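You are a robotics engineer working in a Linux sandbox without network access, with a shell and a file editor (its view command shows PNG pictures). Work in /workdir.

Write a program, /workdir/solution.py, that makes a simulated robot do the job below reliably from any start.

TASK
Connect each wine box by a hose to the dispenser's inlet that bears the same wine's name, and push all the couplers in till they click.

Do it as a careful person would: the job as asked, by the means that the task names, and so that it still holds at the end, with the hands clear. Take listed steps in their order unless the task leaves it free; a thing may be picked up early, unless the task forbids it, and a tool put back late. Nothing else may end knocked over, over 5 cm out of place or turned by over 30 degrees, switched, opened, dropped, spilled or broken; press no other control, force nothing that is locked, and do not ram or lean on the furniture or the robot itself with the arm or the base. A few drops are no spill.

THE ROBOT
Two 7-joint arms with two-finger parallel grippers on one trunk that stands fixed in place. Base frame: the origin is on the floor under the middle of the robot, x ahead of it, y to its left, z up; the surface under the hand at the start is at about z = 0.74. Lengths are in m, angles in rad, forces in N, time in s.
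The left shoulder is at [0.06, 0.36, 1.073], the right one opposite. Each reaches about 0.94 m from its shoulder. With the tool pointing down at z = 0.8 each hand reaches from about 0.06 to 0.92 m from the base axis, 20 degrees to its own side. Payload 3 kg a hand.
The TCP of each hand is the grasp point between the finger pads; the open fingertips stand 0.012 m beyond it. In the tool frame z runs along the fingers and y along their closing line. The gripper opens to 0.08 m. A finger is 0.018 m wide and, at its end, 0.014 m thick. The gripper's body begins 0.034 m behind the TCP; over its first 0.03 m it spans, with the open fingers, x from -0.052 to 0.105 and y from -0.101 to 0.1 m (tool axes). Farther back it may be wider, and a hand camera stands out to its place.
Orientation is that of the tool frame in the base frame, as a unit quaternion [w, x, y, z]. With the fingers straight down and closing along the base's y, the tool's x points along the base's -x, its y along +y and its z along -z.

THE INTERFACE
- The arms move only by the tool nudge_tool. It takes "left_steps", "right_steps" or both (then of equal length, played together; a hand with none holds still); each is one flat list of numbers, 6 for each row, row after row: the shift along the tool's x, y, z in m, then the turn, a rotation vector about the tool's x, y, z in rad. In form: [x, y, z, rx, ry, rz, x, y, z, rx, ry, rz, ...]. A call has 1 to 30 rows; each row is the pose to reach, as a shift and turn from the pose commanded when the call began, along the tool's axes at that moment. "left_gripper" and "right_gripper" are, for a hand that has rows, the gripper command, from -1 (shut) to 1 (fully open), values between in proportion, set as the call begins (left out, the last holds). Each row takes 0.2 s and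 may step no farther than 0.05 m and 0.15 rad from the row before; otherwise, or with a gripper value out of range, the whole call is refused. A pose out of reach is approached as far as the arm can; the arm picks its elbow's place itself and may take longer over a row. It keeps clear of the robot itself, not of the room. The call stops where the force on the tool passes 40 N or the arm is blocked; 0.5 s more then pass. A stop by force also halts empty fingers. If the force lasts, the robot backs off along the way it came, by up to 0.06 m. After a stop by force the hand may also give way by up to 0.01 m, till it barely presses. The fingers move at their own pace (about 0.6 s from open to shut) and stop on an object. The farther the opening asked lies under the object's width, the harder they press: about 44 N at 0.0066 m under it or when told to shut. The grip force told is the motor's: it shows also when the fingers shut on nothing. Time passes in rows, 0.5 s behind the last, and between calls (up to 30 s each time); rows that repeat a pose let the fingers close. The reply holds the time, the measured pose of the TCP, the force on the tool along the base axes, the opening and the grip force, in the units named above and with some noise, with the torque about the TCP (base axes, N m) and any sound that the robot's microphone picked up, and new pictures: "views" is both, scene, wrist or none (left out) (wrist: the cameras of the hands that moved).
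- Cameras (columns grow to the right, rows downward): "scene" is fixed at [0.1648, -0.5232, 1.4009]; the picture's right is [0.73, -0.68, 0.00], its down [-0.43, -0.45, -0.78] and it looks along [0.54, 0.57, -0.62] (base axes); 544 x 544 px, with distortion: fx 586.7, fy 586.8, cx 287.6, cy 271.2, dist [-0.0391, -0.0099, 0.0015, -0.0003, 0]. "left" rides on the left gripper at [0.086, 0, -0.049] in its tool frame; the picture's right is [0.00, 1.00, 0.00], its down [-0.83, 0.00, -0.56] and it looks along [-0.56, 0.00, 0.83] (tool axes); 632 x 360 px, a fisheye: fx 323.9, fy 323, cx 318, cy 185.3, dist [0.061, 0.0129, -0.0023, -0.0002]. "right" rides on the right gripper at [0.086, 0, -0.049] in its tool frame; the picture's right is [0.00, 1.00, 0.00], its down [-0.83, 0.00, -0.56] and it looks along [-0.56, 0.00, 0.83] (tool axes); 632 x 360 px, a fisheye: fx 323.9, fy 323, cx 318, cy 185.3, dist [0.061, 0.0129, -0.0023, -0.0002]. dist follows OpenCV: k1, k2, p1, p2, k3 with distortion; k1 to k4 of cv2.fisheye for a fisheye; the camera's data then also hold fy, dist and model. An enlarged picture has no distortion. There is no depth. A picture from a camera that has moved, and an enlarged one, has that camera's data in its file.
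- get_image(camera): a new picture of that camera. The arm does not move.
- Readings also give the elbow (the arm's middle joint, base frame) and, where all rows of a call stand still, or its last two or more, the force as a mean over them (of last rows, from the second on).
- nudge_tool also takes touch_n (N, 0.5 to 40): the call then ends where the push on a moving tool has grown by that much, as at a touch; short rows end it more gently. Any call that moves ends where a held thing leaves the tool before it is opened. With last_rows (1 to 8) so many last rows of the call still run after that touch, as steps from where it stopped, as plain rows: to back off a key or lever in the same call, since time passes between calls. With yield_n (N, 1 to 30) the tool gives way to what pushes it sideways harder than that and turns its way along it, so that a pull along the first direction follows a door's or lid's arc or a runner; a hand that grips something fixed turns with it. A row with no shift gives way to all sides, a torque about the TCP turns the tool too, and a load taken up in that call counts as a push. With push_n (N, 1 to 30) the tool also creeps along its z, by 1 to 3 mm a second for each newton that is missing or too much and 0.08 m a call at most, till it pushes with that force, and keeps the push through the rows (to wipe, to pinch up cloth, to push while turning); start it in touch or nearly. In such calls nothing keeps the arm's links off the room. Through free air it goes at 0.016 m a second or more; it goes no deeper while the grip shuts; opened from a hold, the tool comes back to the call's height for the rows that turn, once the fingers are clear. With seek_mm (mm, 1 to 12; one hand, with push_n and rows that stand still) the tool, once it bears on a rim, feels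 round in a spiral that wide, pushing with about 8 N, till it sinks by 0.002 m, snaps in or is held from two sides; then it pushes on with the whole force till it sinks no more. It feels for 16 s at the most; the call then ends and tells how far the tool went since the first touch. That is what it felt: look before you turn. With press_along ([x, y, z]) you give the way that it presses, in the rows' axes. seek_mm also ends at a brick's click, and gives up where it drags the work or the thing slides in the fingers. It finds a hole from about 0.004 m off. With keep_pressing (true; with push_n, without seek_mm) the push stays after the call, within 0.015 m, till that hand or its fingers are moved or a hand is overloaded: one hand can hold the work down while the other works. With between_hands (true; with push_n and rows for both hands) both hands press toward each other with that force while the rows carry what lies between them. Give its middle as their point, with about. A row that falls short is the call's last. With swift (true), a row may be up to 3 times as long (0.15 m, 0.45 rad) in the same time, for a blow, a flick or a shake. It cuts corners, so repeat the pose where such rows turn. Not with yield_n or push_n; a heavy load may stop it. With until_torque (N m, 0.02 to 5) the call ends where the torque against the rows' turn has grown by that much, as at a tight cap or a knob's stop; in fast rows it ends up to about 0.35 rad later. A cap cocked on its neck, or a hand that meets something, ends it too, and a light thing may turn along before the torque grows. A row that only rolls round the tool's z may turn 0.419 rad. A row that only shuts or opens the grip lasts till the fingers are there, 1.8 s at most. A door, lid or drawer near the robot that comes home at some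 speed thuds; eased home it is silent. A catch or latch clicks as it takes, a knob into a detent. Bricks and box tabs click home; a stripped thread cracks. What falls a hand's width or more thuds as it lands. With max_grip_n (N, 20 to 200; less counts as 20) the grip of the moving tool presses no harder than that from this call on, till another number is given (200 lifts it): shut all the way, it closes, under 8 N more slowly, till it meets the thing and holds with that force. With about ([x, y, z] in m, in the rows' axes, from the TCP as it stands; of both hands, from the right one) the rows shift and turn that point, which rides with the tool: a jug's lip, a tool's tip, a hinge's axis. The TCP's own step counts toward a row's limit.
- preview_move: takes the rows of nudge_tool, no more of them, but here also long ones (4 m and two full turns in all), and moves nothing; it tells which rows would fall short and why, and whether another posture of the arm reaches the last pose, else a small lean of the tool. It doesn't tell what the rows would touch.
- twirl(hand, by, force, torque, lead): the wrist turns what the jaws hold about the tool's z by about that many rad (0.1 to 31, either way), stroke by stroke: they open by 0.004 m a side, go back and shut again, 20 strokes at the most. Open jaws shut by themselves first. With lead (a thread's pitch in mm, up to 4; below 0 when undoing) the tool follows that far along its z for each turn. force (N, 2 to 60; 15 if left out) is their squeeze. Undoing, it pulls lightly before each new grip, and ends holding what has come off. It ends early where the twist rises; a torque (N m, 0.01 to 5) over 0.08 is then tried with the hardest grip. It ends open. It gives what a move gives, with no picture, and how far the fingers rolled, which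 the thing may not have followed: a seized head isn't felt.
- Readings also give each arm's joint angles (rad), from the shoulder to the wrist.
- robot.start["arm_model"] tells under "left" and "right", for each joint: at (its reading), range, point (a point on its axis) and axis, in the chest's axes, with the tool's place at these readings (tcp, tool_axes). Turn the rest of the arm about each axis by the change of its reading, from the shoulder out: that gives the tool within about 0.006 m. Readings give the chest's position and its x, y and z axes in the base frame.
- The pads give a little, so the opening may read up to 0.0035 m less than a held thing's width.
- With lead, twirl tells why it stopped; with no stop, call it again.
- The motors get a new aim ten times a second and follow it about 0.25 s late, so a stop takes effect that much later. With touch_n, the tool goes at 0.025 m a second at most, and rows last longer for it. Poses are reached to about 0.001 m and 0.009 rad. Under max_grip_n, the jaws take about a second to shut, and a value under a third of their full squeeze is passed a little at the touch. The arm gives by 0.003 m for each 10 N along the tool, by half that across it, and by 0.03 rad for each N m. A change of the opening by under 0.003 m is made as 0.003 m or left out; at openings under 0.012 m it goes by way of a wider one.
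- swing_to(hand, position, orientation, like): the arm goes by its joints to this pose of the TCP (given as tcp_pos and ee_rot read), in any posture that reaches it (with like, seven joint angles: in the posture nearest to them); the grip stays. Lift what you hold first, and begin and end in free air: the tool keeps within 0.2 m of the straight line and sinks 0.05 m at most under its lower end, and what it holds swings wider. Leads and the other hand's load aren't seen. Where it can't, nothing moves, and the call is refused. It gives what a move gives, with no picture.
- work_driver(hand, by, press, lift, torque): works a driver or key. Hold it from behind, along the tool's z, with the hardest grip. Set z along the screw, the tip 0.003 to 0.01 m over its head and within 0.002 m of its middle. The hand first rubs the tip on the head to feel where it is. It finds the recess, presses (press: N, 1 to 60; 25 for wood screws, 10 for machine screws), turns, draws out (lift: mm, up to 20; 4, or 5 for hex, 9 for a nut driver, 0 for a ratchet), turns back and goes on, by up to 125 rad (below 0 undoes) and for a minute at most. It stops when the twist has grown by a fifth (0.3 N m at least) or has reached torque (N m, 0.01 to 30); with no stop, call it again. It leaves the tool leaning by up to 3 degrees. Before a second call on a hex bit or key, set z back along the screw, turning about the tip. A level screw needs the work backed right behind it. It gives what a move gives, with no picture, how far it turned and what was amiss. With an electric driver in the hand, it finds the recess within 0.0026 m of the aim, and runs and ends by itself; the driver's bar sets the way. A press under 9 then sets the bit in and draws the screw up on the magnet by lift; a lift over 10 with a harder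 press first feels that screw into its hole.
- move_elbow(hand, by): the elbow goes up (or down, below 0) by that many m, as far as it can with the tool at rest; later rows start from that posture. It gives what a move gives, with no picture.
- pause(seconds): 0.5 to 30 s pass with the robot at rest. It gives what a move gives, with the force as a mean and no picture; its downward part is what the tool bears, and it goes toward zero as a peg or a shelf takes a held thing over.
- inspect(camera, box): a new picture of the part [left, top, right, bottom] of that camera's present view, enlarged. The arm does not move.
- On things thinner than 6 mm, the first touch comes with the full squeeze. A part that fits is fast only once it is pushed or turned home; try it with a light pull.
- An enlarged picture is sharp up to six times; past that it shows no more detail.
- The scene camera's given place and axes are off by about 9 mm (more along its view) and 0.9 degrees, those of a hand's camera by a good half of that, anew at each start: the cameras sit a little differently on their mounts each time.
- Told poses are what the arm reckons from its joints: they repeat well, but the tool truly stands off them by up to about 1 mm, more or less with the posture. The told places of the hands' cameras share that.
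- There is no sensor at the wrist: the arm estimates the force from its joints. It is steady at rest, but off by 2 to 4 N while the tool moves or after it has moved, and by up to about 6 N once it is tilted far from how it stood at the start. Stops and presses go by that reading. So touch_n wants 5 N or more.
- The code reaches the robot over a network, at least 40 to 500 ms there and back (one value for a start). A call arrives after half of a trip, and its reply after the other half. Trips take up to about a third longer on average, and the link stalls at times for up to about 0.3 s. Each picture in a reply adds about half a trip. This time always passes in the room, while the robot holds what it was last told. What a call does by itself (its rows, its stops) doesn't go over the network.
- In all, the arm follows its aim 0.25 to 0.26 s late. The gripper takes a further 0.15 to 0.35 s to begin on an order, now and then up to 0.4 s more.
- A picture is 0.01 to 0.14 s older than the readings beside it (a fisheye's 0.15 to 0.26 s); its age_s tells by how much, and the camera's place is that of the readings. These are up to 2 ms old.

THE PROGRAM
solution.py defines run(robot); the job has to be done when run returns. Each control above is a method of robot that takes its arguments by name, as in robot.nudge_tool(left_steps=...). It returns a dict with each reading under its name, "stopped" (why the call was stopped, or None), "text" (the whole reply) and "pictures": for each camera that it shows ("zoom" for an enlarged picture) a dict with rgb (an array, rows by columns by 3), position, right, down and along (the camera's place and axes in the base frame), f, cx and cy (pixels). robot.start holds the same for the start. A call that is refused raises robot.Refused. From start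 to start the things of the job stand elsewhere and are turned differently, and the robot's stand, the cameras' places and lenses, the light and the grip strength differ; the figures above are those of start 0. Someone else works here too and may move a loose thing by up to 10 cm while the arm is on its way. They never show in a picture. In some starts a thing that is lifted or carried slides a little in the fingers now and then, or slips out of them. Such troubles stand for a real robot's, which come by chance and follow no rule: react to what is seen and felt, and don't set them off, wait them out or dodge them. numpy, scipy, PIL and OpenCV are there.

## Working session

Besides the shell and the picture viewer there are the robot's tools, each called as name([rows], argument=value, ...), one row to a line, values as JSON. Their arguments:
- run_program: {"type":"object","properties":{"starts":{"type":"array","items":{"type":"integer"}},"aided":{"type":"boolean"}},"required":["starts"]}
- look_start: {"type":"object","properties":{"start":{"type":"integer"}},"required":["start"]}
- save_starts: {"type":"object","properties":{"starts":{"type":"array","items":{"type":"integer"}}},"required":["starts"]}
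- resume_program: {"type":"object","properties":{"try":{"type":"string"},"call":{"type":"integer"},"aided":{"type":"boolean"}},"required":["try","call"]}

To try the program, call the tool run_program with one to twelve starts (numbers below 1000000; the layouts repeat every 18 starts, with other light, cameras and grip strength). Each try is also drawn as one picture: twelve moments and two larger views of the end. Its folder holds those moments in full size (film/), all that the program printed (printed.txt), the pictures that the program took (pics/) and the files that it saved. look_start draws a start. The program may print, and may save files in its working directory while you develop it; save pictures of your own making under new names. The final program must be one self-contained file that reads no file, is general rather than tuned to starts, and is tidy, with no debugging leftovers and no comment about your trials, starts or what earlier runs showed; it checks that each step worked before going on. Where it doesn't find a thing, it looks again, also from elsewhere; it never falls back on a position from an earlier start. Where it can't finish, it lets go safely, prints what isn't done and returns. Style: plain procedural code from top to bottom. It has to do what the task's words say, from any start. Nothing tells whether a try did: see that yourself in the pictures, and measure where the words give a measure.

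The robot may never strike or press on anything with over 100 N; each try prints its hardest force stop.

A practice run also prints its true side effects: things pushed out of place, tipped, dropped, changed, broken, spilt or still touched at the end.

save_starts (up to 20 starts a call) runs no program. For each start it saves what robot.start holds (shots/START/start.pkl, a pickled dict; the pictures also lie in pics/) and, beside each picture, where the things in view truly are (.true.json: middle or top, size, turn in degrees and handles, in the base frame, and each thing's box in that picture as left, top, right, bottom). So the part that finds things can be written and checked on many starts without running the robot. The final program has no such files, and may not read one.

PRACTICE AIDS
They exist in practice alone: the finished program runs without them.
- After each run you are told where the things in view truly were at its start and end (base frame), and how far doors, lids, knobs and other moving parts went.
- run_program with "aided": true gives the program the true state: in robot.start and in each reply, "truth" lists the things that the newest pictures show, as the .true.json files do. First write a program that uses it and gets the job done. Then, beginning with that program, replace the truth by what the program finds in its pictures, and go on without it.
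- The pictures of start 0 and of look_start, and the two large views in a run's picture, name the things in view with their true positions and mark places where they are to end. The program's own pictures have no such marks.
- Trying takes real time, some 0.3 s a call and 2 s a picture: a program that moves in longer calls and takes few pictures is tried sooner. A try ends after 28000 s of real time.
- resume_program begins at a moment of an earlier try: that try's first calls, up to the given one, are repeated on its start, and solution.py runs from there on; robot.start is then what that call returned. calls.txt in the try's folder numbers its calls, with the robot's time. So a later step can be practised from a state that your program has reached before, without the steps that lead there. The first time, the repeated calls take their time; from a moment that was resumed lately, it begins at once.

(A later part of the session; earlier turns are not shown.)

run_program(starts=[264110,264111,264112,264113,264114,264115,264116,264117,264118], aided=false)

```text
start 264110: the program ran to its end; ended at 864 s after 302 calls; force stops 0; side effects: none; picture: runs/049_start264110/film.png
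truly, at the start (base frame, m): wine hose middle [0.563, 0.081, 0.744]; hose coupler middle [0.565, 0.378, 0.749], turned 0.0 degrees; hose coupler middle [0.561, -0.215, 0.749], turned 0.0 degrees; wine hose middle [0.605, -0.036, 0.744]; hose coupler middle [0.63, 0.259, 0.749], turned -5.0 degrees; hose coupler middle [0.581, -0.332, 0.749], turned -5.0 degrees; wine hose middle [0.66, -0.08, 0.744]; hose coupler middle [0.681, 0.216, 0.749], turned -4.0 degrees; hose coupler middle [0.639, -0.376, 0.749], turned -4.0 degrees; wine hose middle [0.699, 0.061, 0.744]; hose coupler middle [0.708, 0.358, 0.749], turned -2.0 degrees; hose coupler middle [0.689, -0.235, 0.749], turned -2.0 degrees; red wine box middle [0.831, 0.273, 0.807], turned -87.0 degrees; white wine box middle [0.833, 0.405, 0.807], turned -89.0 degrees; rose wine box middle [0.875, -0.185, 0.807], turned -91.0 degrees
truly, at the end (base frame, m): wine hose middle [0.635, -0.039, 0.763]; hose coupler middle [0.776, 0.085, 0.79], turned -88.0 degrees; hose coupler middle [0.777, -0.184, 0.79], turned 92.0 degrees; wine hose middle [0.633, -0.184, 0.764]; hose coupler middle [0.776, -0.055, 0.79], turned -87.0 degrees; hose coupler middle [0.775, -0.312, 0.79], turned 95.0 degrees; wine hose middle [0.657, 0.208, 0.773]; hose coupler middle [0.777, 0.405, 0.79], turned -90.0 degrees; hose coupler middle [0.776, 0.015, 0.79], turned 90.0 degrees; wine hose middle [0.626, 0.196, 0.762]; hose coupler middle [0.775, 0.271, 0.79], turned -87.0 degrees; hose coupler middle [0.776, 0.155, 0.79], turned -101.0 degrees; rose wine box middle [0.875, -0.186, 0.807], turned -91.0 degrees; red wine box middle [0.874, 0.275, 0.807], turned -87.0 degrees; tawny wine box middle [0.873, -0.307, 0.807], turned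 -87.0 degrees; white wine box middle [0.876, 0.406, 0.807], turned -90.0 degrees
Done: every box is connected to its inlet, and each coupler has clicked.

start 264111: the program ran to its end; ended at 828 s after 313 calls; force stops 0; side effects: none; picture: runs/049_start264111/film.png
truly, at the start (base frame, m): wine hose middle [0.565, -0.001, 0.744]; hose coupler middle [0.57, 0.296, 0.749], turned -1.0 degrees; hose coupler middle [0.561, -0.297, 0.749], turned -1.0 degrees; wine hose middle [0.629, 0.067, 0.744]; hose coupler middle [0.634, 0.364, 0.749], turned -1.0 degrees; hose coupler middle [0.624, -0.229, 0.749], turned -1.0 degrees; wine hose middle [0.66, -0.069, 0.744]; hose coupler middle [0.687, 0.227, 0.749], turned -5.0 degrees; hose coupler middle [0.633, -0.364, 0.749], turned -5.0 degrees; wine hose middle [0.718, 0.14, 0.744]; hose coupler middle [0.715, 0.437, 0.749], turned 0.0 degrees; hose coupler middle [0.721, -0.156, 0.749], turned 1.0 degrees; red wine box middle [0.875, 0.28, 0.807], turned -90.0 degrees; white wine box middle [0.843, 0.414, 0.807], turned -80.0 degrees; rose wine box middle [0.861, -0.178, 0.807], turned -84.0 degrees
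truly, at the end (base frame, m): wine hose middle [0.633, -0.048, 0.762]; hose coupler middle [0.776, 0.085, 0.79], turned -87.0 degrees; hose coupler middle [0.774, -0.182, 0.79], turned 98.0 degrees; wine hose middle [0.651, 0.203, 0.771]; hose coupler middle [0.772, 0.402, 0.79], turned -81.0 degrees; hose coupler middle [0.776, 0.015, 0.79], turned 90.0 degrees; wine hose middle [0.634, -0.189, 0.764]; hose coupler middle [0.776, -0.055, 0.79], turned -88.0 degrees; hose coupler middle [0.777, -0.316, 0.79], turned 90.0 degrees; wine hose middle [0.626, 0.208, 0.762]; hose coupler middle [0.778, 0.28, 0.79], turned -89.0 degrees; hose coupler middle [0.776, 0.155, 0.79], turned -94.0 degrees; rose wine box middle [0.873, -0.175, 0.807], turned -86.0 degrees; red wine box middle [0.876, 0.28, 0.807], turned -90.0 degrees; tawny wine box middle [0.876, -0.316, 0.807], turned -90.0 degrees; white wine box middle [0.869, 0.419, 0.807], turned -80.0 degrees
Done: every box is connected to its inlet, and each coupler has clicked.

start 264112: the program ran to its end; ended at 979 s after 331 calls; force stops 0; side effects: none; picture: runs/049_start264112/film.png
truly, at the start (base frame, m): wine hose middle [0.555, 0.013, 0.745]; hose coupler middle [0.591, 0.3, 0.75], turned -29.0 degrees; hose coupler middle [0.568, -0.28, 0.749], turned -1.0 degrees; wine hose middle [0.584, 0.126, 0.744]; hose coupler middle [0.562, 0.42, 0.749], turned -1.0 degrees; hose coupler middle [0.61, -0.168, 0.749], turned 5.0 degrees; wine hose middle [0.663, -0.059, 0.744]; hose coupler middle [0.672, 0.237, 0.749], turned -2.0 degrees; hose coupler middle [0.654, -0.356, 0.749], turned -2.0 degrees; wine hose middle [0.736, 0.082, 0.744]; hose coupler middle [0.736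, 0.378, 0.749], turned 0.0 degrees; hose coupler middle [0.736, -0.215, 0.749], turned 0.0 degrees; red wine box middle [0.838, 0.272, 0.807], turned -87.0 degrees; rose wine box middle [0.869, -0.18, 0.807], turned -89.0 degrees; white wine box middle [0.874, 0.414, 0.807], turned -88.0 degrees
truly, at the end (base frame, m): wine hose middle [0.634, -0.039, 0.762]; hose coupler middle [0.776, 0.085, 0.79], turned -88.0 degrees; hose coupler middle [0.777, -0.179, 0.79], turned 94.0 degrees; wine hose middle [0.657, 0.212, 0.773]; hose coupler middle [0.776, 0.41, 0.79], turned -90.0 degrees; hose coupler middle [0.776, 0.015, 0.79], turned 91.0 degrees; wine hose middle [0.634, -0.189, 0.764]; hose coupler middle [0.776, -0.055, 0.79], turned -88.0 degrees; hose coupler middle [0.775, -0.321, 0.79], turned 87.0 degrees; wine hose middle [0.625, 0.203, 0.762]; hose coupler middle [0.775, 0.269, 0.79], turned -87.0 degrees; hose coupler middle [0.776, 0.155, 0.79], turned -124.0 degrees; rose wine box middle [0.876, -0.179, 0.807], turned -90.0 degrees; red wine box middle [0.874, 0.274, 0.807], turned -87.0 degrees; tawny wine box middle [0.873, -0.327, 0.807], turned -93.0 degrees; white wine box middle [0.874, 0.414, 0.807], turned -88.0 degrees
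Done: every box is connected to its inlet, and each coupler has clicked.

start 264113: the program ran to its end; ended at 906 s after 333 calls; force stops 0; side effects: none; picture: runs/049_start264113/film.png
truly, at the start (base frame, m): wine hose middle [0.599, -0.064, 0.744]; hose coupler middle [0.595, 0.233, 0.749], turned 1.0 degrees; hose coupler middle [0.603, -0.36, 0.749], turned 1.0 degrees; wine hose middle [0.652, 0.066, 0.744]; hose coupler middle [0.676, 0.362, 0.749], turned -5.0 degrees; hose coupler middle [0.628, -0.229, 0.749], turned -5.0 degrees; wine hose middle [0.688, -0.11, 0.744]; hose coupler middle [0.677, 0.187, 0.749], turned 2.0 degrees; hose coupler middle [0.7, -0.406, 0.749], turned 2.0 degrees; wine hose middle [0.72, 0.045, 0.744]; hose coupler middle [0.726, 0.341, 0.749], turned -1.0 degrees; hose coupler middle [0.712, -0.252, 0.749], turned -1.0 degrees; red wine box middle [0.853, 0.227, 0.807], turned -90.0 degrees; rose wine box middle [0.838, -0.226, 0.807], turned -102.0 degrees; tawny wine box middle [0.832, -0.381, 0.807], turned -100.0 degrees; white wine box middle [0.852, 0.373, 0.807], turned -73.0 degrees
truly, at the end (base frame, m): wine hose middle [0.63, -0.072, 0.762]; hose coupler middle [0.776, 0.035, 0.79], turned -87.0 degrees; hose coupler middle [0.772, -0.216, 0.79], turned 82.0 degrees; wine hose middle [0.649, 0.148, 0.771]; hose coupler middle [0.771, 0.351, 0.79], turned -75.0 degrees; hose coupler middle [0.776, -0.035, 0.79], turned 91.0 degrees; wine hose middle [0.632, -0.232, 0.764]; hose coupler middle [0.776, -0.105, 0.79], turned -87.0 degrees; hose coupler middle [0.772, -0.374, 0.79], turned 82.0 degrees; wine hose middle [0.627, 0.151, 0.762]; hose coupler middle [0.777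, 0.227, 0.79], turned -89.0 degrees; hose coupler middle [0.776, 0.104, 0.79], turned 92.0 degrees; rose wine box middle [0.869, -0.231, 0.807], turned -99.0 degrees; red wine box middle [0.876, 0.226, 0.807], turned -90.0 degrees; white wine box middle [0.866, 0.376, 0.807], turned -75.0 degrees; tawny wine box middle [0.87, -0.388, 0.807], turned -98.0 degrees
Done: every box is connected to its inlet, and each coupler has clicked.

start 264114: the program ran to its end; ended at 997 s after 344 calls; force stops 0; side effects: none; picture: runs/049_start264114/film.png
truly, at the start (base frame, m): wine hose middle [0.581, -0.016, 0.744]; hose coupler middle [0.563, 0.28, 0.749], turned 4.0 degrees; hose coupler middle [0.6, -0.311, 0.749], turned 4.0 degrees; wine hose middle [0.636, 0.107, 0.744]; hose coupler middle [0.632, 0.404, 0.749], turned 1.0 degrees; hose coupler middle [0.64, -0.189, 0.749], turned 1.0 degrees; wine hose middle [0.719, 0.002, 0.744]; hose coupler middle [0.742, 0.297, 0.749], turned -4.0 degrees; hose coupler middle [0.678, -0.291, 0.749], turned -10.0 degrees; wine hose middle [0.725, 0.086, 0.747]; hose coupler middle [0.722, 0.373, 0.749], turned 177.0 degrees; hose coupler middle [0.864, -0.118, 0.749], turned 80.0 degrees; red wine box middle [0.875, 0.28, 0.807], turned -90.0 degrees; white wine box middle [0.867, 0.418, 0.807], turned -86.0 degrees; rose wine box middle [0.838, -0.179, 0.807], turned -90.0 degrees; tawny wine box middle [0.86, -0.32, 0.807], turned -96.0 degrees
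truly, at the end (base frame, m): wine hose middle [0.634, -0.043, 0.763]; hose coupler middle [0.776, 0.085, 0.79], turned -86.0 degrees; hose coupler middle [0.777, -0.18, 0.79], turned 92.0 degrees; wine hose middle [0.658, 0.213, 0.773]; hose coupler middle [0.775, 0.415, 0.79], turned -87.0 degrees; hose coupler middle [0.776, 0.015, 0.79], turned 91.0 degrees; wine hose middle [0.628, 0.208, 0.762]; hose coupler middle [0.778, 0.28, 0.79], turned -89.0 degrees; hose coupler middle [0.776, 0.154, 0.79], turned -107.0 degrees; wine hose middle [0.63, -0.183, 0.765]; hose coupler middle [0.776, -0.055, 0.79], turned -90.0 degrees; hose coupler middle [0.774, -0.314, 0.79], turned -96.0 degrees; rose wine box middle [0.876, -0.18, 0.807], turned -90.0 degrees; red wine box middle [0.876, 0.28, 0.807], turned -90.0 degrees; tawny wine box middle [0.872, -0.321, 0.807], turned -94.0 degrees; white wine box middle [0.874, 0.419, 0.807], turned -87.0 degrees
Done: every box is connected to its inlet, and each coupler has clicked.

start 264115: the program ran to its end; ended at 724 s after 283 calls; force stops 0; side effects: wine hose1 a on the floor; wine hose1 b on the floor; picture: runs/049_start264115/film.png
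truly, at the start (base frame, m): wine hose middle [0.563, -0.006, 0.744]; hose coupler middle [0.565, 0.291, 0.749], turned 0.0 degrees; hose coupler middle [0.561, -0.302, 0.749], turned 0.0 degrees; wine hose middle [0.634, 0.071, 0.746]; hose coupler middle [0.584, 0.36, 0.749], turned 4.0 degrees; hose coupler middle [0.749, -0.2, 0.749], turned 24.0 degrees; wine hose middle [0.653, -0.055, 0.745]; hose coupler middle [0.699, 0.237, 0.749], turned -25.0 degrees; hose coupler middle [0.624, -0.35, 0.749], turned -6.0 degrees; wine hose middle [0.692, 0.047, 0.744]; hose coupler middle [0.645, 0.34, 0.749], turned 8.0 degrees; hose coupler middle [0.731, -0.247, 0.749], turned 8.0 degrees; rose wine box middle [0.858, -0.217, 0.807], turned -91.0 degrees; tawny wine box middle [0.86, -0.363, 0.807], turned -91.0 degrees
truly, at the end (base frame, m): wine hose middle [0.626, 0.18, 0.764]; hose coupler middle [0.778, 0.231, 0.79], turned -88.0 degrees; hose coupler middle [0.776, 0.104, 0.79], turned 93.0 degrees; wine hose middle [0.522, -0.037, 0.005]; hose coupler middle [0.268, -0.058, 0.01], turned 154.0 degrees; wine hose middle [0.634, -0.234, 0.764]; hose coupler middle [0.776, -0.105, 0.79], turned -89.0 degrees; hose coupler middle [0.777, -0.364, 0.79], turned 89.0 degrees; wine hose middle [0.633, -0.094, 0.762]; hose coupler middle [0.776, 0.035, 0.79], turned -86.0 degrees; hose coupler middle [0.777, -0.216, 0.79], turned 91.0 degrees; rose wine box middle [0.875, -0.217, 0.807], turned -91.0 degrees; red wine box middle [0.876, 0.231, 0.807], turned -90.0 degrees; tawny wine box middle [0.875, -0.365, 0.807], turned -91.0 degrees; white wine box middle [0.871, 0.381, 0.807], turned -83.0 degrees
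Not done: the box at y = 0.37 m is not connected to its inlet.

start 264116: the program ran to its end; ended at 905 s after 321 calls; force stops 0; side effects: none; picture: runs/049_start264116/film.png
truly, at the start (base frame, m): wine hose middle [0.631, -0.181, 0.746]; hose coupler middle [0.768, 0.066, 0.749], turned -48.0 degrees; hose coupler middle [0.625, -0.463, 0.749], turned 16.0 degrees; wine hose middle [0.717, 0.085, 0.744]; hose coupler middle [0.695, 0.38, 0.749], turned 4.0 degrees; hose coupler middle [0.74, -0.21, 0.749], turned 4.0 degrees; wine hose middle [0.671, -0.136, 0.746]; hose coupler middle [0.639, 0.159, 0.749], turned 5.0 degrees; hose coupler middle [0.688, -0.432, 0.749], turned -2.0 degrees; wine hose middle [0.627, -0.015, 0.745]; hose coupler middle [0.646, 0.277, 0.749], turned 5.0 degrees; hose coupler middle [0.524, -0.284, 0.749], turned -39.0 degrees; white wine box middle [0.84, 0.317, 0.807], turned -75.0 degrees; red wine box middle [0.875, 0.18, 0.807], turned -90.0 degrees
truly, at the end (base frame, m): wine hose middle [0.65, 0.103, 0.771]; hose coupler middle [0.771, 0.302, 0.79], turned -79.0 degrees; hose coupler middle [0.776, -0.085, 0.79], turned 90.0 degrees; wine hose middle [0.635, -0.143, 0.762]; hose coupler middle [0.776, -0.015, 0.79], turned -88.0 degrees; hose coupler middle [0.777, -0.273, 0.79], turned 95.0 degrees; wine hose middle [0.632, -0.273, 0.768]; hose coupler middle [0.776, -0.155, 0.79], turned -91.0 degrees; hose coupler middle [0.775, -0.407, 0.79], turned -86.0 degrees; wine hose middle [0.626, 0.113, 0.762]; hose coupler middle [0.777, 0.18, 0.79], turned -87.0 degrees; hose coupler middle [0.776, 0.054, 0.79], turned 94.0 degrees; red wine box middle [0.876, 0.18, 0.807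], turned -90.0 degrees; rose wine box middle [0.876, -0.273, 0.807], turned -90.0 degrees; white wine box middle [0.868, 0.32, 0.807], turned -79.0 degrees; tawny wine box middle [0.873, -0.401, 0.807], turned -87.0 degrees
Done: every box is connected to its inlet, and each coupler has clicked.

start 264117: the program ran to its end; ended at 894 s after 310 calls; force stops 1, the hardest at 40 N; side effects: none; picture: runs/049_start264117/film.png
truly, at the start (base frame, m): wine hose middle [0.586, -0.003, 0.745]; hose coupler middle [0.602, 0.291, 0.749], turned -8.0 degrees; hose coupler middle [0.596, -0.299, 0.749], turned 2.0 degrees; wine hose middle [0.582, 0.071, 0.746]; hose coupler middle [0.575, 0.366, 0.749], turned -3.0 degrees; hose coupler middle [0.648, -0.215, 0.749], turned 20.0 degrees; wine hose middle [0.668, 0.04, 0.744]; hose coupler middle [0.675, 0.337, 0.749], turned -1.0 degrees; hose coupler middle [0.666, -0.256, 0.749], turned 2.0 degrees; wine hose middle [0.701, 0.112, 0.744]; hose coupler middle [0.694, 0.408, 0.749], turned 1.0 degrees; hose coupler middle [0.708, -0.185, 0.749], turned 1.0 degrees; tawny wine box middle [0.817, -0.323, 0.807], turned -98.0 degrees; rose wine box middle [0.87, -0.175, 0.807], turned -90.0 degrees
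truly, at the end (base frame, m): wine hose middle [0.631, -0.169, 0.763]; hose coupler middle [0.776, -0.055, 0.789], turned -81.0 degrees; hose coupler middle [0.772, -0.317, 0.79], turned 83.0 degrees; wine hose middle [0.635, -0.043, 0.762]; hose coupler middle [0.776, 0.085, 0.79], turned -86.0 degrees; hose coupler middle [0.777, -0.175, 0.79], turned 92.0 degrees; wine hose middle [0.654, 0.201, 0.771]; hose coupler middle [0.771, 0.418, 0.79], turned -68.0 degrees; hose coupler middle [0.776, 0.015, 0.79], turned 90.0 degrees; wine hose middle [0.625, 0.194, 0.762]; hose coupler middle [0.774, 0.264, 0.79], turned -85.0 degrees; hose coupler middle [0.776, 0.155, 0.79], turned 120.0 degrees; red wine box middle [0.873, 0.271, 0.807], turned -86.0 degrees; rose wine box middle [0.876, -0.175, 0.807], turned -90.0 degrees; tawny wine box middle [0.87, -0.33, 0.807], turned -98.0 degrees; white wine box middle [0.864, 0.452, 0.807], turned -70.0 degrees
Done: every box is connected to its inlet, and each coupler has clicked.

start 264118: the program ran to its end; ended at 969 s after 337 calls; force stops 0; side effects: none; picture: runs/049_start264118/film.png
truly, at the start (base frame, m): wine hose middle [0.579, -0.028, 0.744]; hose coupler middle [0.594, 0.269, 0.749], turned -3.0 degrees; hose coupler middle [0.565, -0.324, 0.749], turned -3.0 degrees; wine hose middle [0.61, 0.112, 0.745]; hose coupler middle [0.612, 0.409, 0.749], turned 2.0 degrees; hose coupler middle [0.64, -0.182, 0.749], turned 2.0 degrees; wine hose middle [0.645, -0.022, 0.744]; hose coupler middle [0.648, 0.27, 0.749], turned 9.0 degrees; hose coupler middle [0.615, -0.314, 0.749], turned 0.0 degrees; wine hose middle [0.748, 0.15, 0.744]; hose coupler middle [0.743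, 0.447, 0.749], turned 1.0 degrees; hose coupler middle [0.754, -0.146, 0.749], turned 1.0 degrees; red wine box middle [0.851, 0.276, 0.807], turned -96.0 degrees; tawny wine box middle [0.842, -0.314, 0.807], turned -92.0 degrees; rose wine box middle [0.866, -0.187, 0.807], turned -90.0 degrees; white wine box middle [0.861, 0.407, 0.807], turned -93.0 degrees
truly, at the end (base frame, m): wine hose middle [0.632, -0.173, 0.764]; hose coupler middle [0.776, -0.055, 0.79], turned -88.0 degrees; hose coupler middle [0.776, -0.312, 0.79], turned 90.0 degrees; wine hose middle [0.659, 0.216, 0.773]; hose coupler middle [0.775, 0.411, 0.79], turned -93.0 degrees; hose coupler middle [0.776, 0.015, 0.79], turned 90.0 degrees; wine hose middle [0.636, -0.057, 0.762]; hose coupler middle [0.776, 0.085, 0.79], turned -88.0 degrees; hose coupler middle [0.777, -0.187, 0.79], turned 95.0 degrees; wine hose middle [0.625, 0.209, 0.762]; hose coupler middle [0.774, 0.282, 0.79], turned -94.0 degrees; hose coupler middle [0.776, 0.154, 0.79], turned 99.0 degrees; red wine box middle [0.872, 0.272, 0.807], turned -95.0 degrees; rose wine box middle [0.876, -0.187, 0.807], turned -90.0 degrees; tawny wine box middle [0.874, -0.315, 0.807], turned -92.0 degrees; white wine box middle [0.874, 0.406, 0.807], turned -93.0 degrees
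Done: every box is connected to its inlet, and each coupler has clicked.
```

View /workdir/runs/049_start264115/film.png

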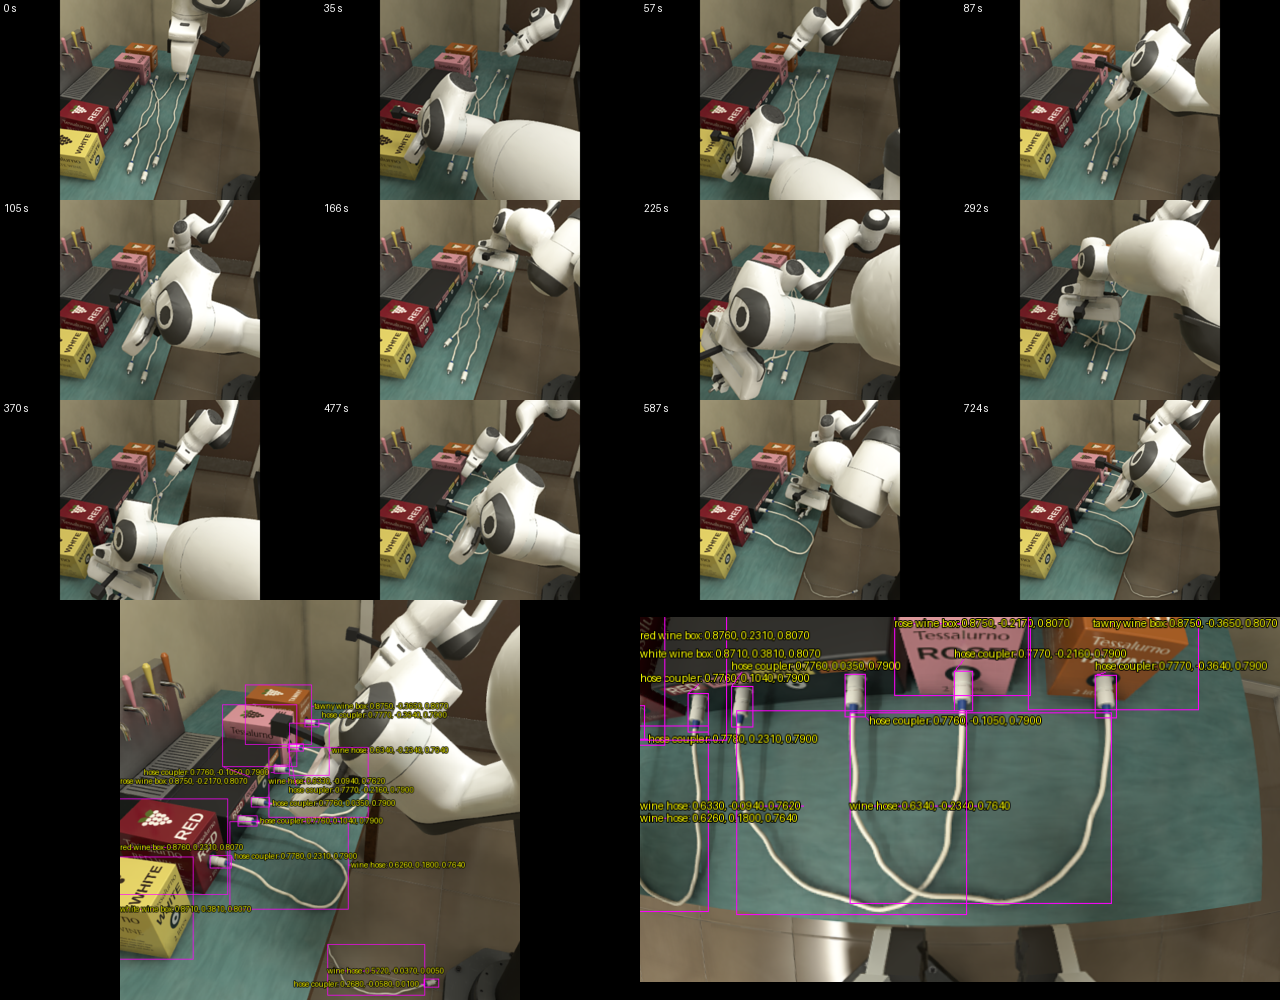

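```bash
cd /workdir; md5sum solution.py; P=runs/049_start264115/pics; ls $P/*.png | xargs -n1 basename | sed 's/.png//; s/_left/L/; s/_right/R/; s/_zoom/Z/' | tr '\n' ' '
```

```text
b7340a9ae2abf23a2f788b9e1c3f2cb5  solution.py
000L 000R 000_scene 002L 003R 005L 006R 009L 010R 017L 018R 020L 021R 045L 046R 049R 058Z 067L 075L 077L 080L 088Z 093Z 094R 095Z 109Z 110L 111Z 123L 124R 127L 134Z 142R 149R 151R 153R 155R 157R 159R 167Z 172Z 173L 174Z 186Z 187R 188Z 199L 200R 202L 203R 205R 213Z 220L 226L 228L 230L 238Z 242Z 243L 244Z 256Z 257R 258Z 270L 271R 273L 274R 277L 278R 280L 281R 284L 285R 287L 289R 292L 293R 295L 296R 299L 300R 302L 303R 306L 307R 309L 310R 313L 314R 316L 317R 320L 321R 
```

```bash
cd /workdir && md5sum solution.py dev/solution_048.py && ls runs | tail -20 && ls runs/049_start264115 && cat runs/049_start264115/printed.txt && wc -l runs/049_start264115/calls.txt
```

```text
b7340a9ae2abf23a2f788b9e1c3f2cb5  solution.py
b7340a9ae2abf23a2f788b9e1c3f2cb5  dev/solution_048.py
047_start820021
047_start820025
048_start264101
048_start264102
048_start264103
048_start264104
048_start264105
048_start264106
048_start264107
048_start264108
048_start264109
049_start264110
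049_start264111
049_start264112
049_start264113
049_start264114
049_start264115
049_start264116
049_start264117
049_start264118
calls.txt
film
film.png
pics
printed.txt
solution.py
Not done: the box at y = 0.37 m is not connected to its inlet.
283 runs/049_start264115/calls.txt
```

```bash
cd /workdir && cat src/h_hoses.py
```

```text
# ---------------------------------------------------------------- handling the hoses

def feel_grip(world, hand):
    """The held coupler's pin, as its tip and way in the tool's axes; None if it can't be plugged as it sits."""
    if not holds(world, hand) or not 0.014 < finger_gap(world, hand) < 0.0178:
        say("grip gap", finger_gap(world, hand))  #D
        return None
    picture = world["robot"].inspect(camera=hand, box=[228, 180, 408, 360])["pictures"]["zoom"]
    view = make_view(picture, hand, world["mount"][hand])
    tip, way, match = fit_held(view, *tool(world, hand))
    finger_ends = np.array([[0.009, 0, 0.012], [-0.009, 0, 0.012]])
    free_length = ((tip - finger_ends) @ way).min()
    askew = np.degrees(np.arccos(min(way @ NOMINAL_GRIP[1], 1)))
    say("grip", hand, "tip", 1000 * hand_axes(0, LEAN, 0) @ tip, "way", np.degrees(hand_axes(0, LEAN, 0) @ way)[1:], "match", match, "free", 1000 * free_length, "gap", 1000 * finger_gap(world, hand))  #D
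    keep("grip", view, tool(world, hand), tip, way)  #D
    return (tip, way) if match > 0.35 and free_length > PIN_LENGTH + 0.001 and askew < 18 else None


def look_down_on(world, hand, near, yaw, within):
    """Find the coupler at this pose from right above it; give it, those round it and the picture, or None."""
    for _ in range(3):
        places = np.r_[near[:2], HIGH] - np.outer((0.042, 0.02, 0, -0.02), heading(yaw))
        choices = np.array([(*place, yaw, LEAN, 0) for place in places])
        above = choices[np.minimum(spare_reach(hand, choices), 0.005).argmax()]
        hover(world, {hand: above}, still=3, **{hand + "_gripper": 1.0})
        view = look(world, hand)
        couplers = lying_couplers(world, [view])
        pose = min(couplers, key=lambda c: apart(c, near) + abs(wrap(c[2] - near[2])) / 3000, default=None)
        say("look down", hand, near, "found", pose)  #D
        if pose is None or apart(pose, near) > within:
            return None
        if apart(pose, near) < 0.03:
            break
        near = pose
    return pose, couplers, view


def grasp(world, hand, plan):
    """Come down as planned and shut the fingers, gently at first; tell whether they hold one thing and no more."""
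    goal = plan["stance"]
    say("grasp", hand, goal, "gap", plan["gap"], "cost", plan["cost"], "twist", plan["twist"], "pull", plan["pull"])  #D
    move(world, {hand: at_level(goal, HIGH)}, **{hand + "_gripper": plan["gap"] / 0.04 - 1})
    if move(world, {hand: at_level(goal, goal[2] + 0.02)}, step=0.02, touch_n=10):
        move(world, {hand: goal}, step=0.004, still=1, touch_n=8)
    say("landed", 1000 * (tool(world, hand)[0] - goal[:3]))  #D
    if np.linalg.norm(tool(world, hand)[0] - goal[:3]) > 0.008:
        return False
    set_fingers(world, hand, 0, max_grip_n=20)
    say("shut gently", finger_gap(world, hand), world["now"][hand + "_grasp_force"], world["now"][hand + "_ft_force"])  #D
    if holds(world, hand) and not 0.0195 < finger_gap(world, hand) < 0.026:
        set_fingers(world, hand, 0, max_grip_n=200)
        say("shut", finger_gap(world, hand), world["now"][hand + "_grasp_force"], world["now"][hand + "_ft_force"])  #D
        return holds(world, hand)
    return False


def let_go(world, hand):
    set_fingers(world, hand, max(finger_gap(world, hand) + 0.014, 0.025))
    rise(world, hand, HIGH)


def tow(world, goals):
    """Carry couplers to these stances, off the table and clear of the boxes; tell whether nothing held them back."""
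    for hand in goals:
        bend_wrist(world, hand)
    now = {hand: stance(world, hand) for hand in goals}
    legs = [{hand: at_level(pose, max(pose[2], LOW)) for hand, pose in leg.items()} for leg in (now, goals)]
    path = np.vstack([np.linspace(legs[0][hand], legs[1][hand], 20) for hand in goals])
    if clearance(hand_hull(path, np.full(len(path), 0.02)), standing_blocks(world["sockets"])).min() < 0.004:
        legs[1:1] = [{hand: np.r_[min(pose[0], 0.63), pose[1:]] for hand, pose in leg.items()} for leg in legs]
    legs = [leg for leg, last in zip(legs + [goals], [now] + legs)
            if any(np.abs(leg[hand] - last[hand]).max() > 0.003 for hand in goals)]
    return all(move(world, leg, step=0.025, turn=6, touch_n=12) for leg in legs)


def lay_down(world, hand, pose, lean):
    """Lay the held coupler on the table at this pose, and let go."""
    place = on_table(pose, np.array([-GRIP_BACK]), np.zeros(1))[0] + (GRIP_RISE + 0.001) * UP
    say("lay down", hand, pose)  #D
    tow(world, {hand: np.r_[place[:2], LOW, pose[2], lean, 0]})
    move(world, {hand: at_level(stance(world, hand), place[2])}, step=0.005, touch_n=7)
    let_go(world, hand)


def waiting_stance(hand, socket):
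    """Where a hand keeps the hose nearly straight and off the table while its other end is at this socket."""
    return np.array([0.66, socket["place"][1] + SIDE[hand] * 0.42, HIGH + 0.06, SIDE[hand] * 60, LEAN, 0])


def put_aside(world, hand):
    """Lay what the hand holds on bare table, with the hose stretched out if its other end is plugged."""
    for pair in world["pairs"]:
        if holds(world, hand) and pair[OTHER[hand]]["filled"] and not pair[hand]["filled"]:
            tow(world, {hand: waiting_stance(hand, pair[OTHER[hand]])})
    if holds(world, hand):
        lay_down(world, hand, free_spot(world, hand, look(world, hand), stance(world, hand)[[0, 1, 3]]), LEAN)


def take(world, hand, near, yaw, within):
    """Pick up the coupler at this pose so that it can be plugged; pull it clear or lay it out anew where need be."""
    for _ in range(4):
        found = look_down_on(world, hand, near, yaw, within)
        plan = found and plan_grasp(world, hand, *found)
        if not plan:
            return False
        near, yaw = found[0], plan["stance"][3]
        gripped = grasp(world, hand, plan)
        if gripped and plan["pull"]:
            way = -plan["pull"] * heading(near[2])
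            way[0] += np.clip(0.68 - near[0] - way[0], -0.05, 0)
            shift(world, hand, way + 0.002 * UP, step=0.005, touch_n=10)
            near = near + np.r_[(tool(world, hand)[0] - plan["stance"][:3])[:2], 0]
        elif gripped and finger_gap(world, hand) > 0.012:
            shift(world, hand, 0.03 * UP, step=0.015, still=3)
            world["grip"][hand] = feel_grip(world, hand)
            if world["grip"][hand]:
                return True
            if holds(world, hand) and finger_gap(world, hand) > 0.012:
                near = free_spot(world, hand, found[2], near)
                crosswise = plan["twist"] * (finger_gap(world, hand) > 0.026)
                lay_down(world, hand, near + [0, 0, crosswise], plan["stance"][4])
                near[:2], yaw = tool(world, hand)[0][:2], near[2]
        if holds(world, hand):
            let_go(world, hand)
        world["tried"].append(plan["stance"])
    return False


def hang(world, hand):
    """Lift the held hose till it hangs free of all others; tell whether nothing held it back.

    It is first drawn outward, since a hose that crosses it close behind the coupler would be carried up.
    """
    goal = stance(world, hand)
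    out = SIDE[hand] * goal[1]
    goal[:3] = np.clip(goal[0], 0.6, 0.68), SIDE[hand] * np.clip(0.42, out + 0.03, out + 0.14), LOW
    if not tow(world, {hand: goal}) or not shift(world, hand, (HIGH - LOW) * UP, touch_n=12):
        return False
    bend_wrist(world, hand)
    aloft = mirrored(hand, 0.73, -0.05, TABLE + HOSE_SPAN + 0.13, 0, 85)
    return move(world, {hand: aloft}, step=0.025, turn=6, touch_n=12)


def lay_out(world, hand):
    """Lay the held hose straight on top of all others, its far end on bare table; tell whether it is still held."""
    other, outward = OTHER[hand], SIDE[hand]
    hover(world, {other: mirrored(other, 0.59, 0.36, HIGH + 0.08, 0, LEAN)}, **{other + "_gripper": 1.0})
    hangs = hang(world, hand)
    if not holds(world, hand):
        return False
    x, y, _ = free_spot(world, other, look(world, other), np.array([0.66, -0.06 * outward, -90 * outward]))
    world["robot"].get_image(camera="scene")  #D
    say("hangs", hangs, np.array(world["now"][hand + "_joint angles"]), "spot", x, y)  #D
    arc = [(x + 0.06, -0.02, 0.6, 0, 85), (x + 0.05, 0.2, 0.52, 15, 70), (x + 0.01, 0.43, 0.3, 50, 50)] if hangs else []
    for ahead, out, height, yaw, lean in arc:
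        move(world, {hand: mirrored(hand, ahead, outward * y + out, TABLE + height, yaw, lean)}, step=0.025, turn=6)
    tow(world, {hand: mirrored(hand, (x + 0.62) / 2, outward * y + 0.545, LOW, 80, LEAN)})
    return holds(world, hand)


def draw_out(world, hand):
    """Draw the held hose along till its other end follows and is free to be taken.

    The other hand watches from above.  Give that end's pose and the yaw to take it with, or None.
    """
    other, before, patience = OTHER[hand], [], 0
    for out in np.arange(SIDE[hand] * tool(world, hand)[0][1], HOSE_SPAN + 0.1, 0.025):
        goal = at_level(stance(world, hand), LOW)
        way = out - SIDE[hand] * goal[1]
        goal[:2] += np.clip(0.62 - goal[0], -0.6 * way, 0.6 * way), SIDE[hand] * way
        if goal[0] < 0.65:
            goal[3] += np.clip(SIDE[hand] * 80 - goal[3], -500 * way, 500 * way)
        if not tow(world, {hand: goal}) or not holds(world, hand):
            return None
        if not before or SIDE[other] * tool(world, other)[0][1] > HOSE_SPAN - out + 0.06:
            lookout = mirrored(other, 0.6, HOSE_SPAN - out - 0.04, HIGH + 0.04, 0, LEAN)
            hover(world, {other: lookout}, still=3, **{other + "_gripper": 1.0})
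        view = look(world, other)
        couplers = lying_couplers(world, [view])
        gone = [b for b in before if all(apart(b, c) > 0.008 for c in couplers)]
        moved = [c for c in couplers
                 if all(apart(c, b) > 0.008 for b in before) and any(apart(c, g) < 0.04 for g in gone)]
        ends = [c for c in moved if abs(apart(c, goal) - HOSE_SPAN) < 0.025]
        before = couplers
        plan = len(ends) == 1 and plan_grasp(world, other, ends[0], couplers, view)
        say("drawn to", goal[:2], "moved", moved, "length", [apart(c, goal) for c in moved], plan and (plan["cost"], plan["pull"]), world["now"][hand + "_ft_force"])  #D
        if plan and not plan["pull"]:
            patience += 2 if out < HOSE_SPAN + 0.07 else 15
            about_to_pass_under = (np.abs(crossings(world, view, ends[0]) + 0.035) < 0.013).any()
            if plan["cost"] < patience + 6 * about_to_pass_under:
                world["spare"] += [c for c in couplers if c is not ends[0]]
                return ends[0], plan["stance"][3]
    return None


def guess_hoses(couplers):
    """The couplers two by two as they are likely to share a hose; a lone one gets a made-up mate."""
    options = [(abs(apart(a, b) - HOSE_SPAN - 0.01) + 0.3 * abs(a[0] - b[0]), a, b)
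               for a, b in itertools.combinations(couplers, 2)]
    options += [(0.1, a, np.array([a[0], a[1] - np.sign(a[2]) * HOSE_SPAN, -a[2]])) for a in couplers]
    hoses = []
    for _, *ends in sorted(options, key=lambda option: option[0]):
        if not any(has_end(hose, end) for hose in hoses for end in ends):
            hoses.append(ends)
    return hoses


def has_end(hose, coupler):
    return any(end is coupler for end in hose)


def hardship(world, hose, pairs):
    """How awkward a hose is for the last of these pairs, once the others are plugged and their hoses lie over it."""
    plugged = [s for s in world["sockets"] if s["filled"]] + [s for pair in pairs[:-1] for s in pair.values()]
    aside = max(min([abs((np.r_[end[:2], 0] - s["place"]) @ heading(s["yaw"] + 90)) for s in plugged], default=1)
                for end in hose)
    middle = np.mean([end[0] - 0.15 * heading(end[2])[0] for end in hose])
    off_centre = max(30 * (middle - 0.66), 15 * (0.61 - middle), 40 * (0.585 - min(end[0] for end in hose)), 0)
    return np.clip(250 * (0.06 - aside), 0, 5) + len(plugged) * off_centre


def total_hardship(world, hoses, coupler, pairs):
    """The least hardship of all these pairs, if the first gets this coupler's hose."""
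    costs = np.array([[hardship(world, hose, pairs[:k + 1]) + 100 * ((k == 0) != has_end(hose, coupler))
                       for k in range(len(pairs))] for hose in hoses])
    return costs[linear_sum_assignment(costs)].sum()


def lies_anew(world, coupler):
    """Whether a coupler lies where none of the spare hoses' ends was seen."""
    return not any(apart(coupler, spare) < 0.02 and abs(wrap(coupler[2] - spare[2])) < 30 for spare in world["spare"])


def take_first_end(world, pairs, views):
    """Take a coupler for the first pair: of a hose that came down on the others, else of one that would get awkward."""
    if len(lying_couplers(world, views)) < sum(not s["filled"] for s in world["sockets"]):
        views = views + look_from(world, 0.59, 0.42, 0.26, 0, 40)
    couplers = lying_couplers(world, views)
    hoses, offers = guess_hoses(couplers), []
    for hand, pose in itertools.product(SIDE, couplers):
        view = min(views, key=lambda v: apart(v["place"], pose))
        plan = SIDE[hand] * heading(pose[2])[1] > -0.3 and plan_grasp(world, hand, pose, couplers, view)
        if plan:
            cost = 0.6 * plan["cost"] + 10 * max(0.1 - SIDE[hand] * pose[1], 0)
            cost += total_hardship(world, hoses, pose, pairs) - 25 * lies_anew(world, pose)
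            offers.append((cost, hand, pose, plan["stance"]))
    say("offers", [(round(o[0], 1), o[1][0], (100 * o[2][:2]).round().astype(int).tolist()) for o in sorted(offers, key=lambda o: o[0])])  #D
    if not offers:
        return False
    _, hand, pose, goal = min(offers, key=lambda offer: offer[0])
    taken = take(world, hand, pose, goal[3], 0.12)
    world["tried"].append(goal)
    world["spare"] = couplers
    return taken


def take_other_end(world):
    """With one end of a hose in a hand, get the other end into the other hand; tell whether both hold."""
    for _ in range(3):
        lead = next((hand for hand in SIDE if holds(world, hand)), None)
        end = lead and lay_out(world, lead) and draw_out(world, lead)
        if end and take(world, OTHER[lead], *end, 0.025) and holds(world, lead):
            return True
    return False


def take_again(world, hand):
    """Pick up the end that this hand held last: the coupler near that place that is not one of the spare hoses'."""
    place = world["held_at"][hand]
    for offset in ((0, 0), (-0.06, 0.12), (-0.06, -0.12)):
        lookout = np.r_[np.clip(place[0] + offset[0], 0.55, 0.66), place[1] + offset[1], HIGH + 0.05, 0, LEAN, 0]
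        hover(world, {hand: lookout}, still=3, **{hand + "_gripper": 1.0})
        couplers = lying_couplers(world, [look(world, hand)])
        loose = [c for c in couplers if apart(c, place) < 0.25 and lies_anew(world, c)]
        say("again", hand, place, loose)  #D
        if loose:
            return take(world, hand, min(loose, key=lambda c: apart(c, place)), 0, 0.04)
    return False


def bring_up(world, goals, pair):
    """Carry the held ends to their stances.

    A loop that slid over the table would sweep spare hoses off it, so the second end comes down from high above.
    """
    if ends_in(pair):
        span = apart(pair["left"]["place"], pair["right"]["place"])
        height = SOCKET_Z + np.sqrt(max(0.42 ** 2 - span ** 2, 0.11 ** 2))
        if not tow(world, {hand: at_level(goal, height) for hand, goal in goals.items()}):
            return False
    return tow(world, goals)


def sight_socket(world, hand, socket):
    """Measure a socket from just in front of it; tell whether it was there.

    The same camera sees the pin, so what is left of that camera's error drops out when the two are lined up.
    """
    view = look(world, hand)
    ring = ring_near(view, socket["place"], socket["yaw"])
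    zoom = look_closer(world, view, ring, 70)
    keep("ring", view, zoom, {k: v for k, v in socket.items() if k != "views"}, tool(world, hand))  #D
    place, yaw, sharpness = fit_mouth(zoom, ring, socket["yaw"])
    say("socket", place, yaw, "by", 1000 * (place - socket["place"]), yaw - socket["yaw"], "sharp", sharpness)  #D
    if sharpness < 0.45 or abs(place[2] - SOCKET_Z) > 0.012:
        return False
    socket.update(place=place, yaw=yaw)
    return True


def slide_in(world, hand, socket):
    """Line the pin up and slide it into the mouth of its socket; tell whether it went in."""
    grip = world["grip"][hand]
    roll, _ = plug_room(world["sockets"], hand, socket, grip)
    if move(world, {hand: line_up(hand, socket, grip, 0.004, roll)}, step=0.012, still=2):
        move(world, {hand: line_up(hand, socket, grip, -0.007, roll)}, step=0.001, touch_n=6)
    place, axes = tool(world, hand)
    say("slid", 1000 * (socket["place"] - place - axes @ grip[0]) @ heading(socket["yaw"]), world["now"][hand + "_ft_force"], "roll", roll)  #D
    return (place + axes @ grip[0] - socket["place"]) @ heading(socket["yaw"]) > 0.0023


def push_home(world, hand, socket):
    """Push the coupler in, turning along with a box that gives way; tell whether it clicked."""
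    yaw = socket["yaw"]
    for force in (28, 30, 30, 30):
        place, axes = tool(world, hand)
        nudge(world, {hand: np.zeros((12, 6))}, push_n=force, yield_n=3, press_along=(heading(yaw) @ axes).tolist())
        say("push short", 1000 * (socket["place"] - tool(world, hand)[0] - tool(world, hand)[1] @ world["grip"][hand][0]) @ heading(socket["yaw"]), stance(world, hand)[3:], world["now"][hand + "_ft_force"], world["heard"])  #D
        if world["heard"].rfind("snap") > world["heard"].rfind("pop"):
            return True
        if not holds(world, hand):
            break
        if socket["box"]:
            turn = np.clip((place - tool(world, hand)[0]) @ heading(yaw + 90) / BOX_DEPTH, -0.1, 0.1)
            nudge(world, {hand: np.r_[0, 0, 0, turn * UP @ axes]}, about=world["grip"][hand][0].tolist())
            yaw += np.degrees(turn)
    return False


def push_anew(world, hand, socket):
    """Take a fresh grip on a coupler that sticks in its socket, and push once more; tell whether it clicked."""
    say("push anew", hand)  #D
    set_fingers(world, hand, 0.028)
    shift(world, hand, -0.006 * heading(socket["yaw"]), step=0.004)
    roll, _ = plug_room(world["sockets"], hand, socket)
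    move(world, {hand: line_up(hand, socket, NOMINAL_GRIP, -0.006, roll)}, step=0.004, turn=3, touch_n=10)
    set_fingers(world, hand, 0)
    world["grip"][hand] = NOMINAL_GRIP
    return holds(world, hand) and push_home(world, hand, socket)


def plug(world, hand, pair):
    """Line the held coupler up with its socket by sight, push it home and let go.

    A coupler that sits badly in the fingers is laid down, to be taken anew.  Tell whether the work
    can go on without a new look at the boxes.
    """
    other, socket = OTHER[hand], pair[hand]
    for attempt in range(3):
        roll, room = plug_room(world["sockets"], hand, socket, world["grip"][hand])
        say("plug", hand, socket["place"], "roll", roll, "room", room)  #D
        if room < 0.001:
            break
        goals = {hand: line_up(hand, socket, world["grip"][hand], 0.042, roll)}
        if holds(world, other):
            goals[other] = waiting_stance(other, socket)
        if not (bring_up(world, goals, pair) if attempt == 0 else move(world, goals, step=0.005)):
            return not all(holds(world, each) for each in goals)
        world["grip"][hand] = feel_grip(world, hand)
        if not sight_socket(world, hand, socket):
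            return False
        if not world["grip"][hand]:
            break
        world["heard"] = ""
        entered = slide_in(world, hand, socket)
        if entered and (push_home(world, hand, socket) or push_anew(world, hand, socket)):
            socket["filled"] = True
            set_fingers(world, hand, 0.028)
            shift(world, hand, -0.04 * tool(world, hand)[1][:, 2], step=0.015)
            hover(world, {hand: mirrored(hand, 0.58, max(0.36, SIDE[hand] * socket["place"][1]), HIGH + 0.05, 0, LEAN)})
            return True
        shift(world, hand, -0.03 * heading(socket["yaw"]), step=0.004)
        if entered or not holds(world, hand):
            return False
    put_aside(world, hand)
    return True


def connect(world, pairs, views):
    """Join the first of these pairs by one hose, the inlet first, or finish that job where one end is in already."""
    pair = pairs[0]
    going = ends_in(pair) or take_first_end(world, pairs, views)
    for _ in range(8):
        todo = sorted([hand for hand in SIDE if not pair[hand]["filled"]], key=lambda hand: pair[hand]["box"])
        if not todo:
            world.update(tried=[], spare=[])
        if not going or not todo:
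            return
        if all(holds(world, hand) for hand in todo):
            going = plug(world, todo[0], pair)
        else:
            going = take_again(world, todo[0]) if len(todo) == 1 else take_other_end(world)


def ends_in(pair):
    return sum(socket["filled"] for socket in pair.values())
```

```bash
cd /workdir && cat src/z_main.py && cat dev/mont.py && cat build.sh
```

```text
# ---------------------------------------------------------------- the job

def plugging_turn(world, pair):
    """Half-done pairs come first, then short loops near the middle, so that later hoses have few to get past."""
    middle = np.mean([s["place"][1] for s in world["sockets"] if not s["box"]])
    left, right = (socket["place"][1] - middle for socket in pair.values())
    return left - right + 0.2 * abs(left + right) - ends_in(pair)


def unfinished(world):
    return sorted([pair for pair in world["pairs"] if ends_in(pair) < 2], key=lambda pair: plugging_turn(world, pair))


def run(robot):
    world = {"robot": robot, "now": robot.start, "heard": "", "mount": {hand: np.zeros(6) for hand in SIDE},
             "sockets": [], "pairs": [], "grip": {}, "held_at": {}, "spare": [], "tried": []}
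    views = first_look(world)
    if views is None:
        print("Not done: I could not find all boxes and inlets, so no hose is connected.")
        return
    world["pairs"] = pair_by_name(world["sockets"])
    for _ in range(WINES + 6):
        try:
            views = settle_boxes(world, views)
            say("=== pair", [s["place"][1] for s in unfinished(world)[0].values()])  #D
            connect(world, unfinished(world), views)
        except robot.Refused as refusal:
            print("A move was refused:", refusal)
        for hand in SIDE:
            put_aside(world, hand)
        views = look_over(world)
        update_sockets(world, views)
        if not unfinished(world):
            print("Done: every box is connected to its inlet, and each coupler has clicked.")
            return
    for pair in unfinished(world):
        box = next(socket for socket in pair.values() if socket["box"])
        print(f"Not done: the box at y = {box['place'][1]:.2f} m is not connected to its inlet.")
import sys, glob, os
from PIL import Image
# mont.py out cols scale files...
out, cols, scale = sys.argv[1], int(sys.argv[2]), float(sys.argv[3])
ims=[Image.open(f).convert('RGB') for f in sys.argv[4:]]
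ims=[i.resize((int(i.width*scale),int(i.height*scale)),Image.LANCZOS) for i in ims]
rows=[ims[i:i+cols] for i in range(0,len(ims),cols)]
W=max(sum(i.width for i in r) for r in rows); H=sum(max(i.height for i in r) for r in rows)
M=Image.new('RGB',(W,H)); y=0
for r in rows:
    x=0
    for i in r: M.paste(i,(x,y)); x+=i.width
    y+=max(i.height for i in r)
M.save(out)
#!/bin/bash
# build.sh dev [main file] | final
cd /workdir
if [ "$1" = final ]; then cat src/*.py | grep -v '#D$' > solution.py
else cat src/[a-y]_*.py dev/debug.py ${2:-src/z_main.py} > solution.py; fi
python3 -m py_compile solution.py && wc -l solution.py
```

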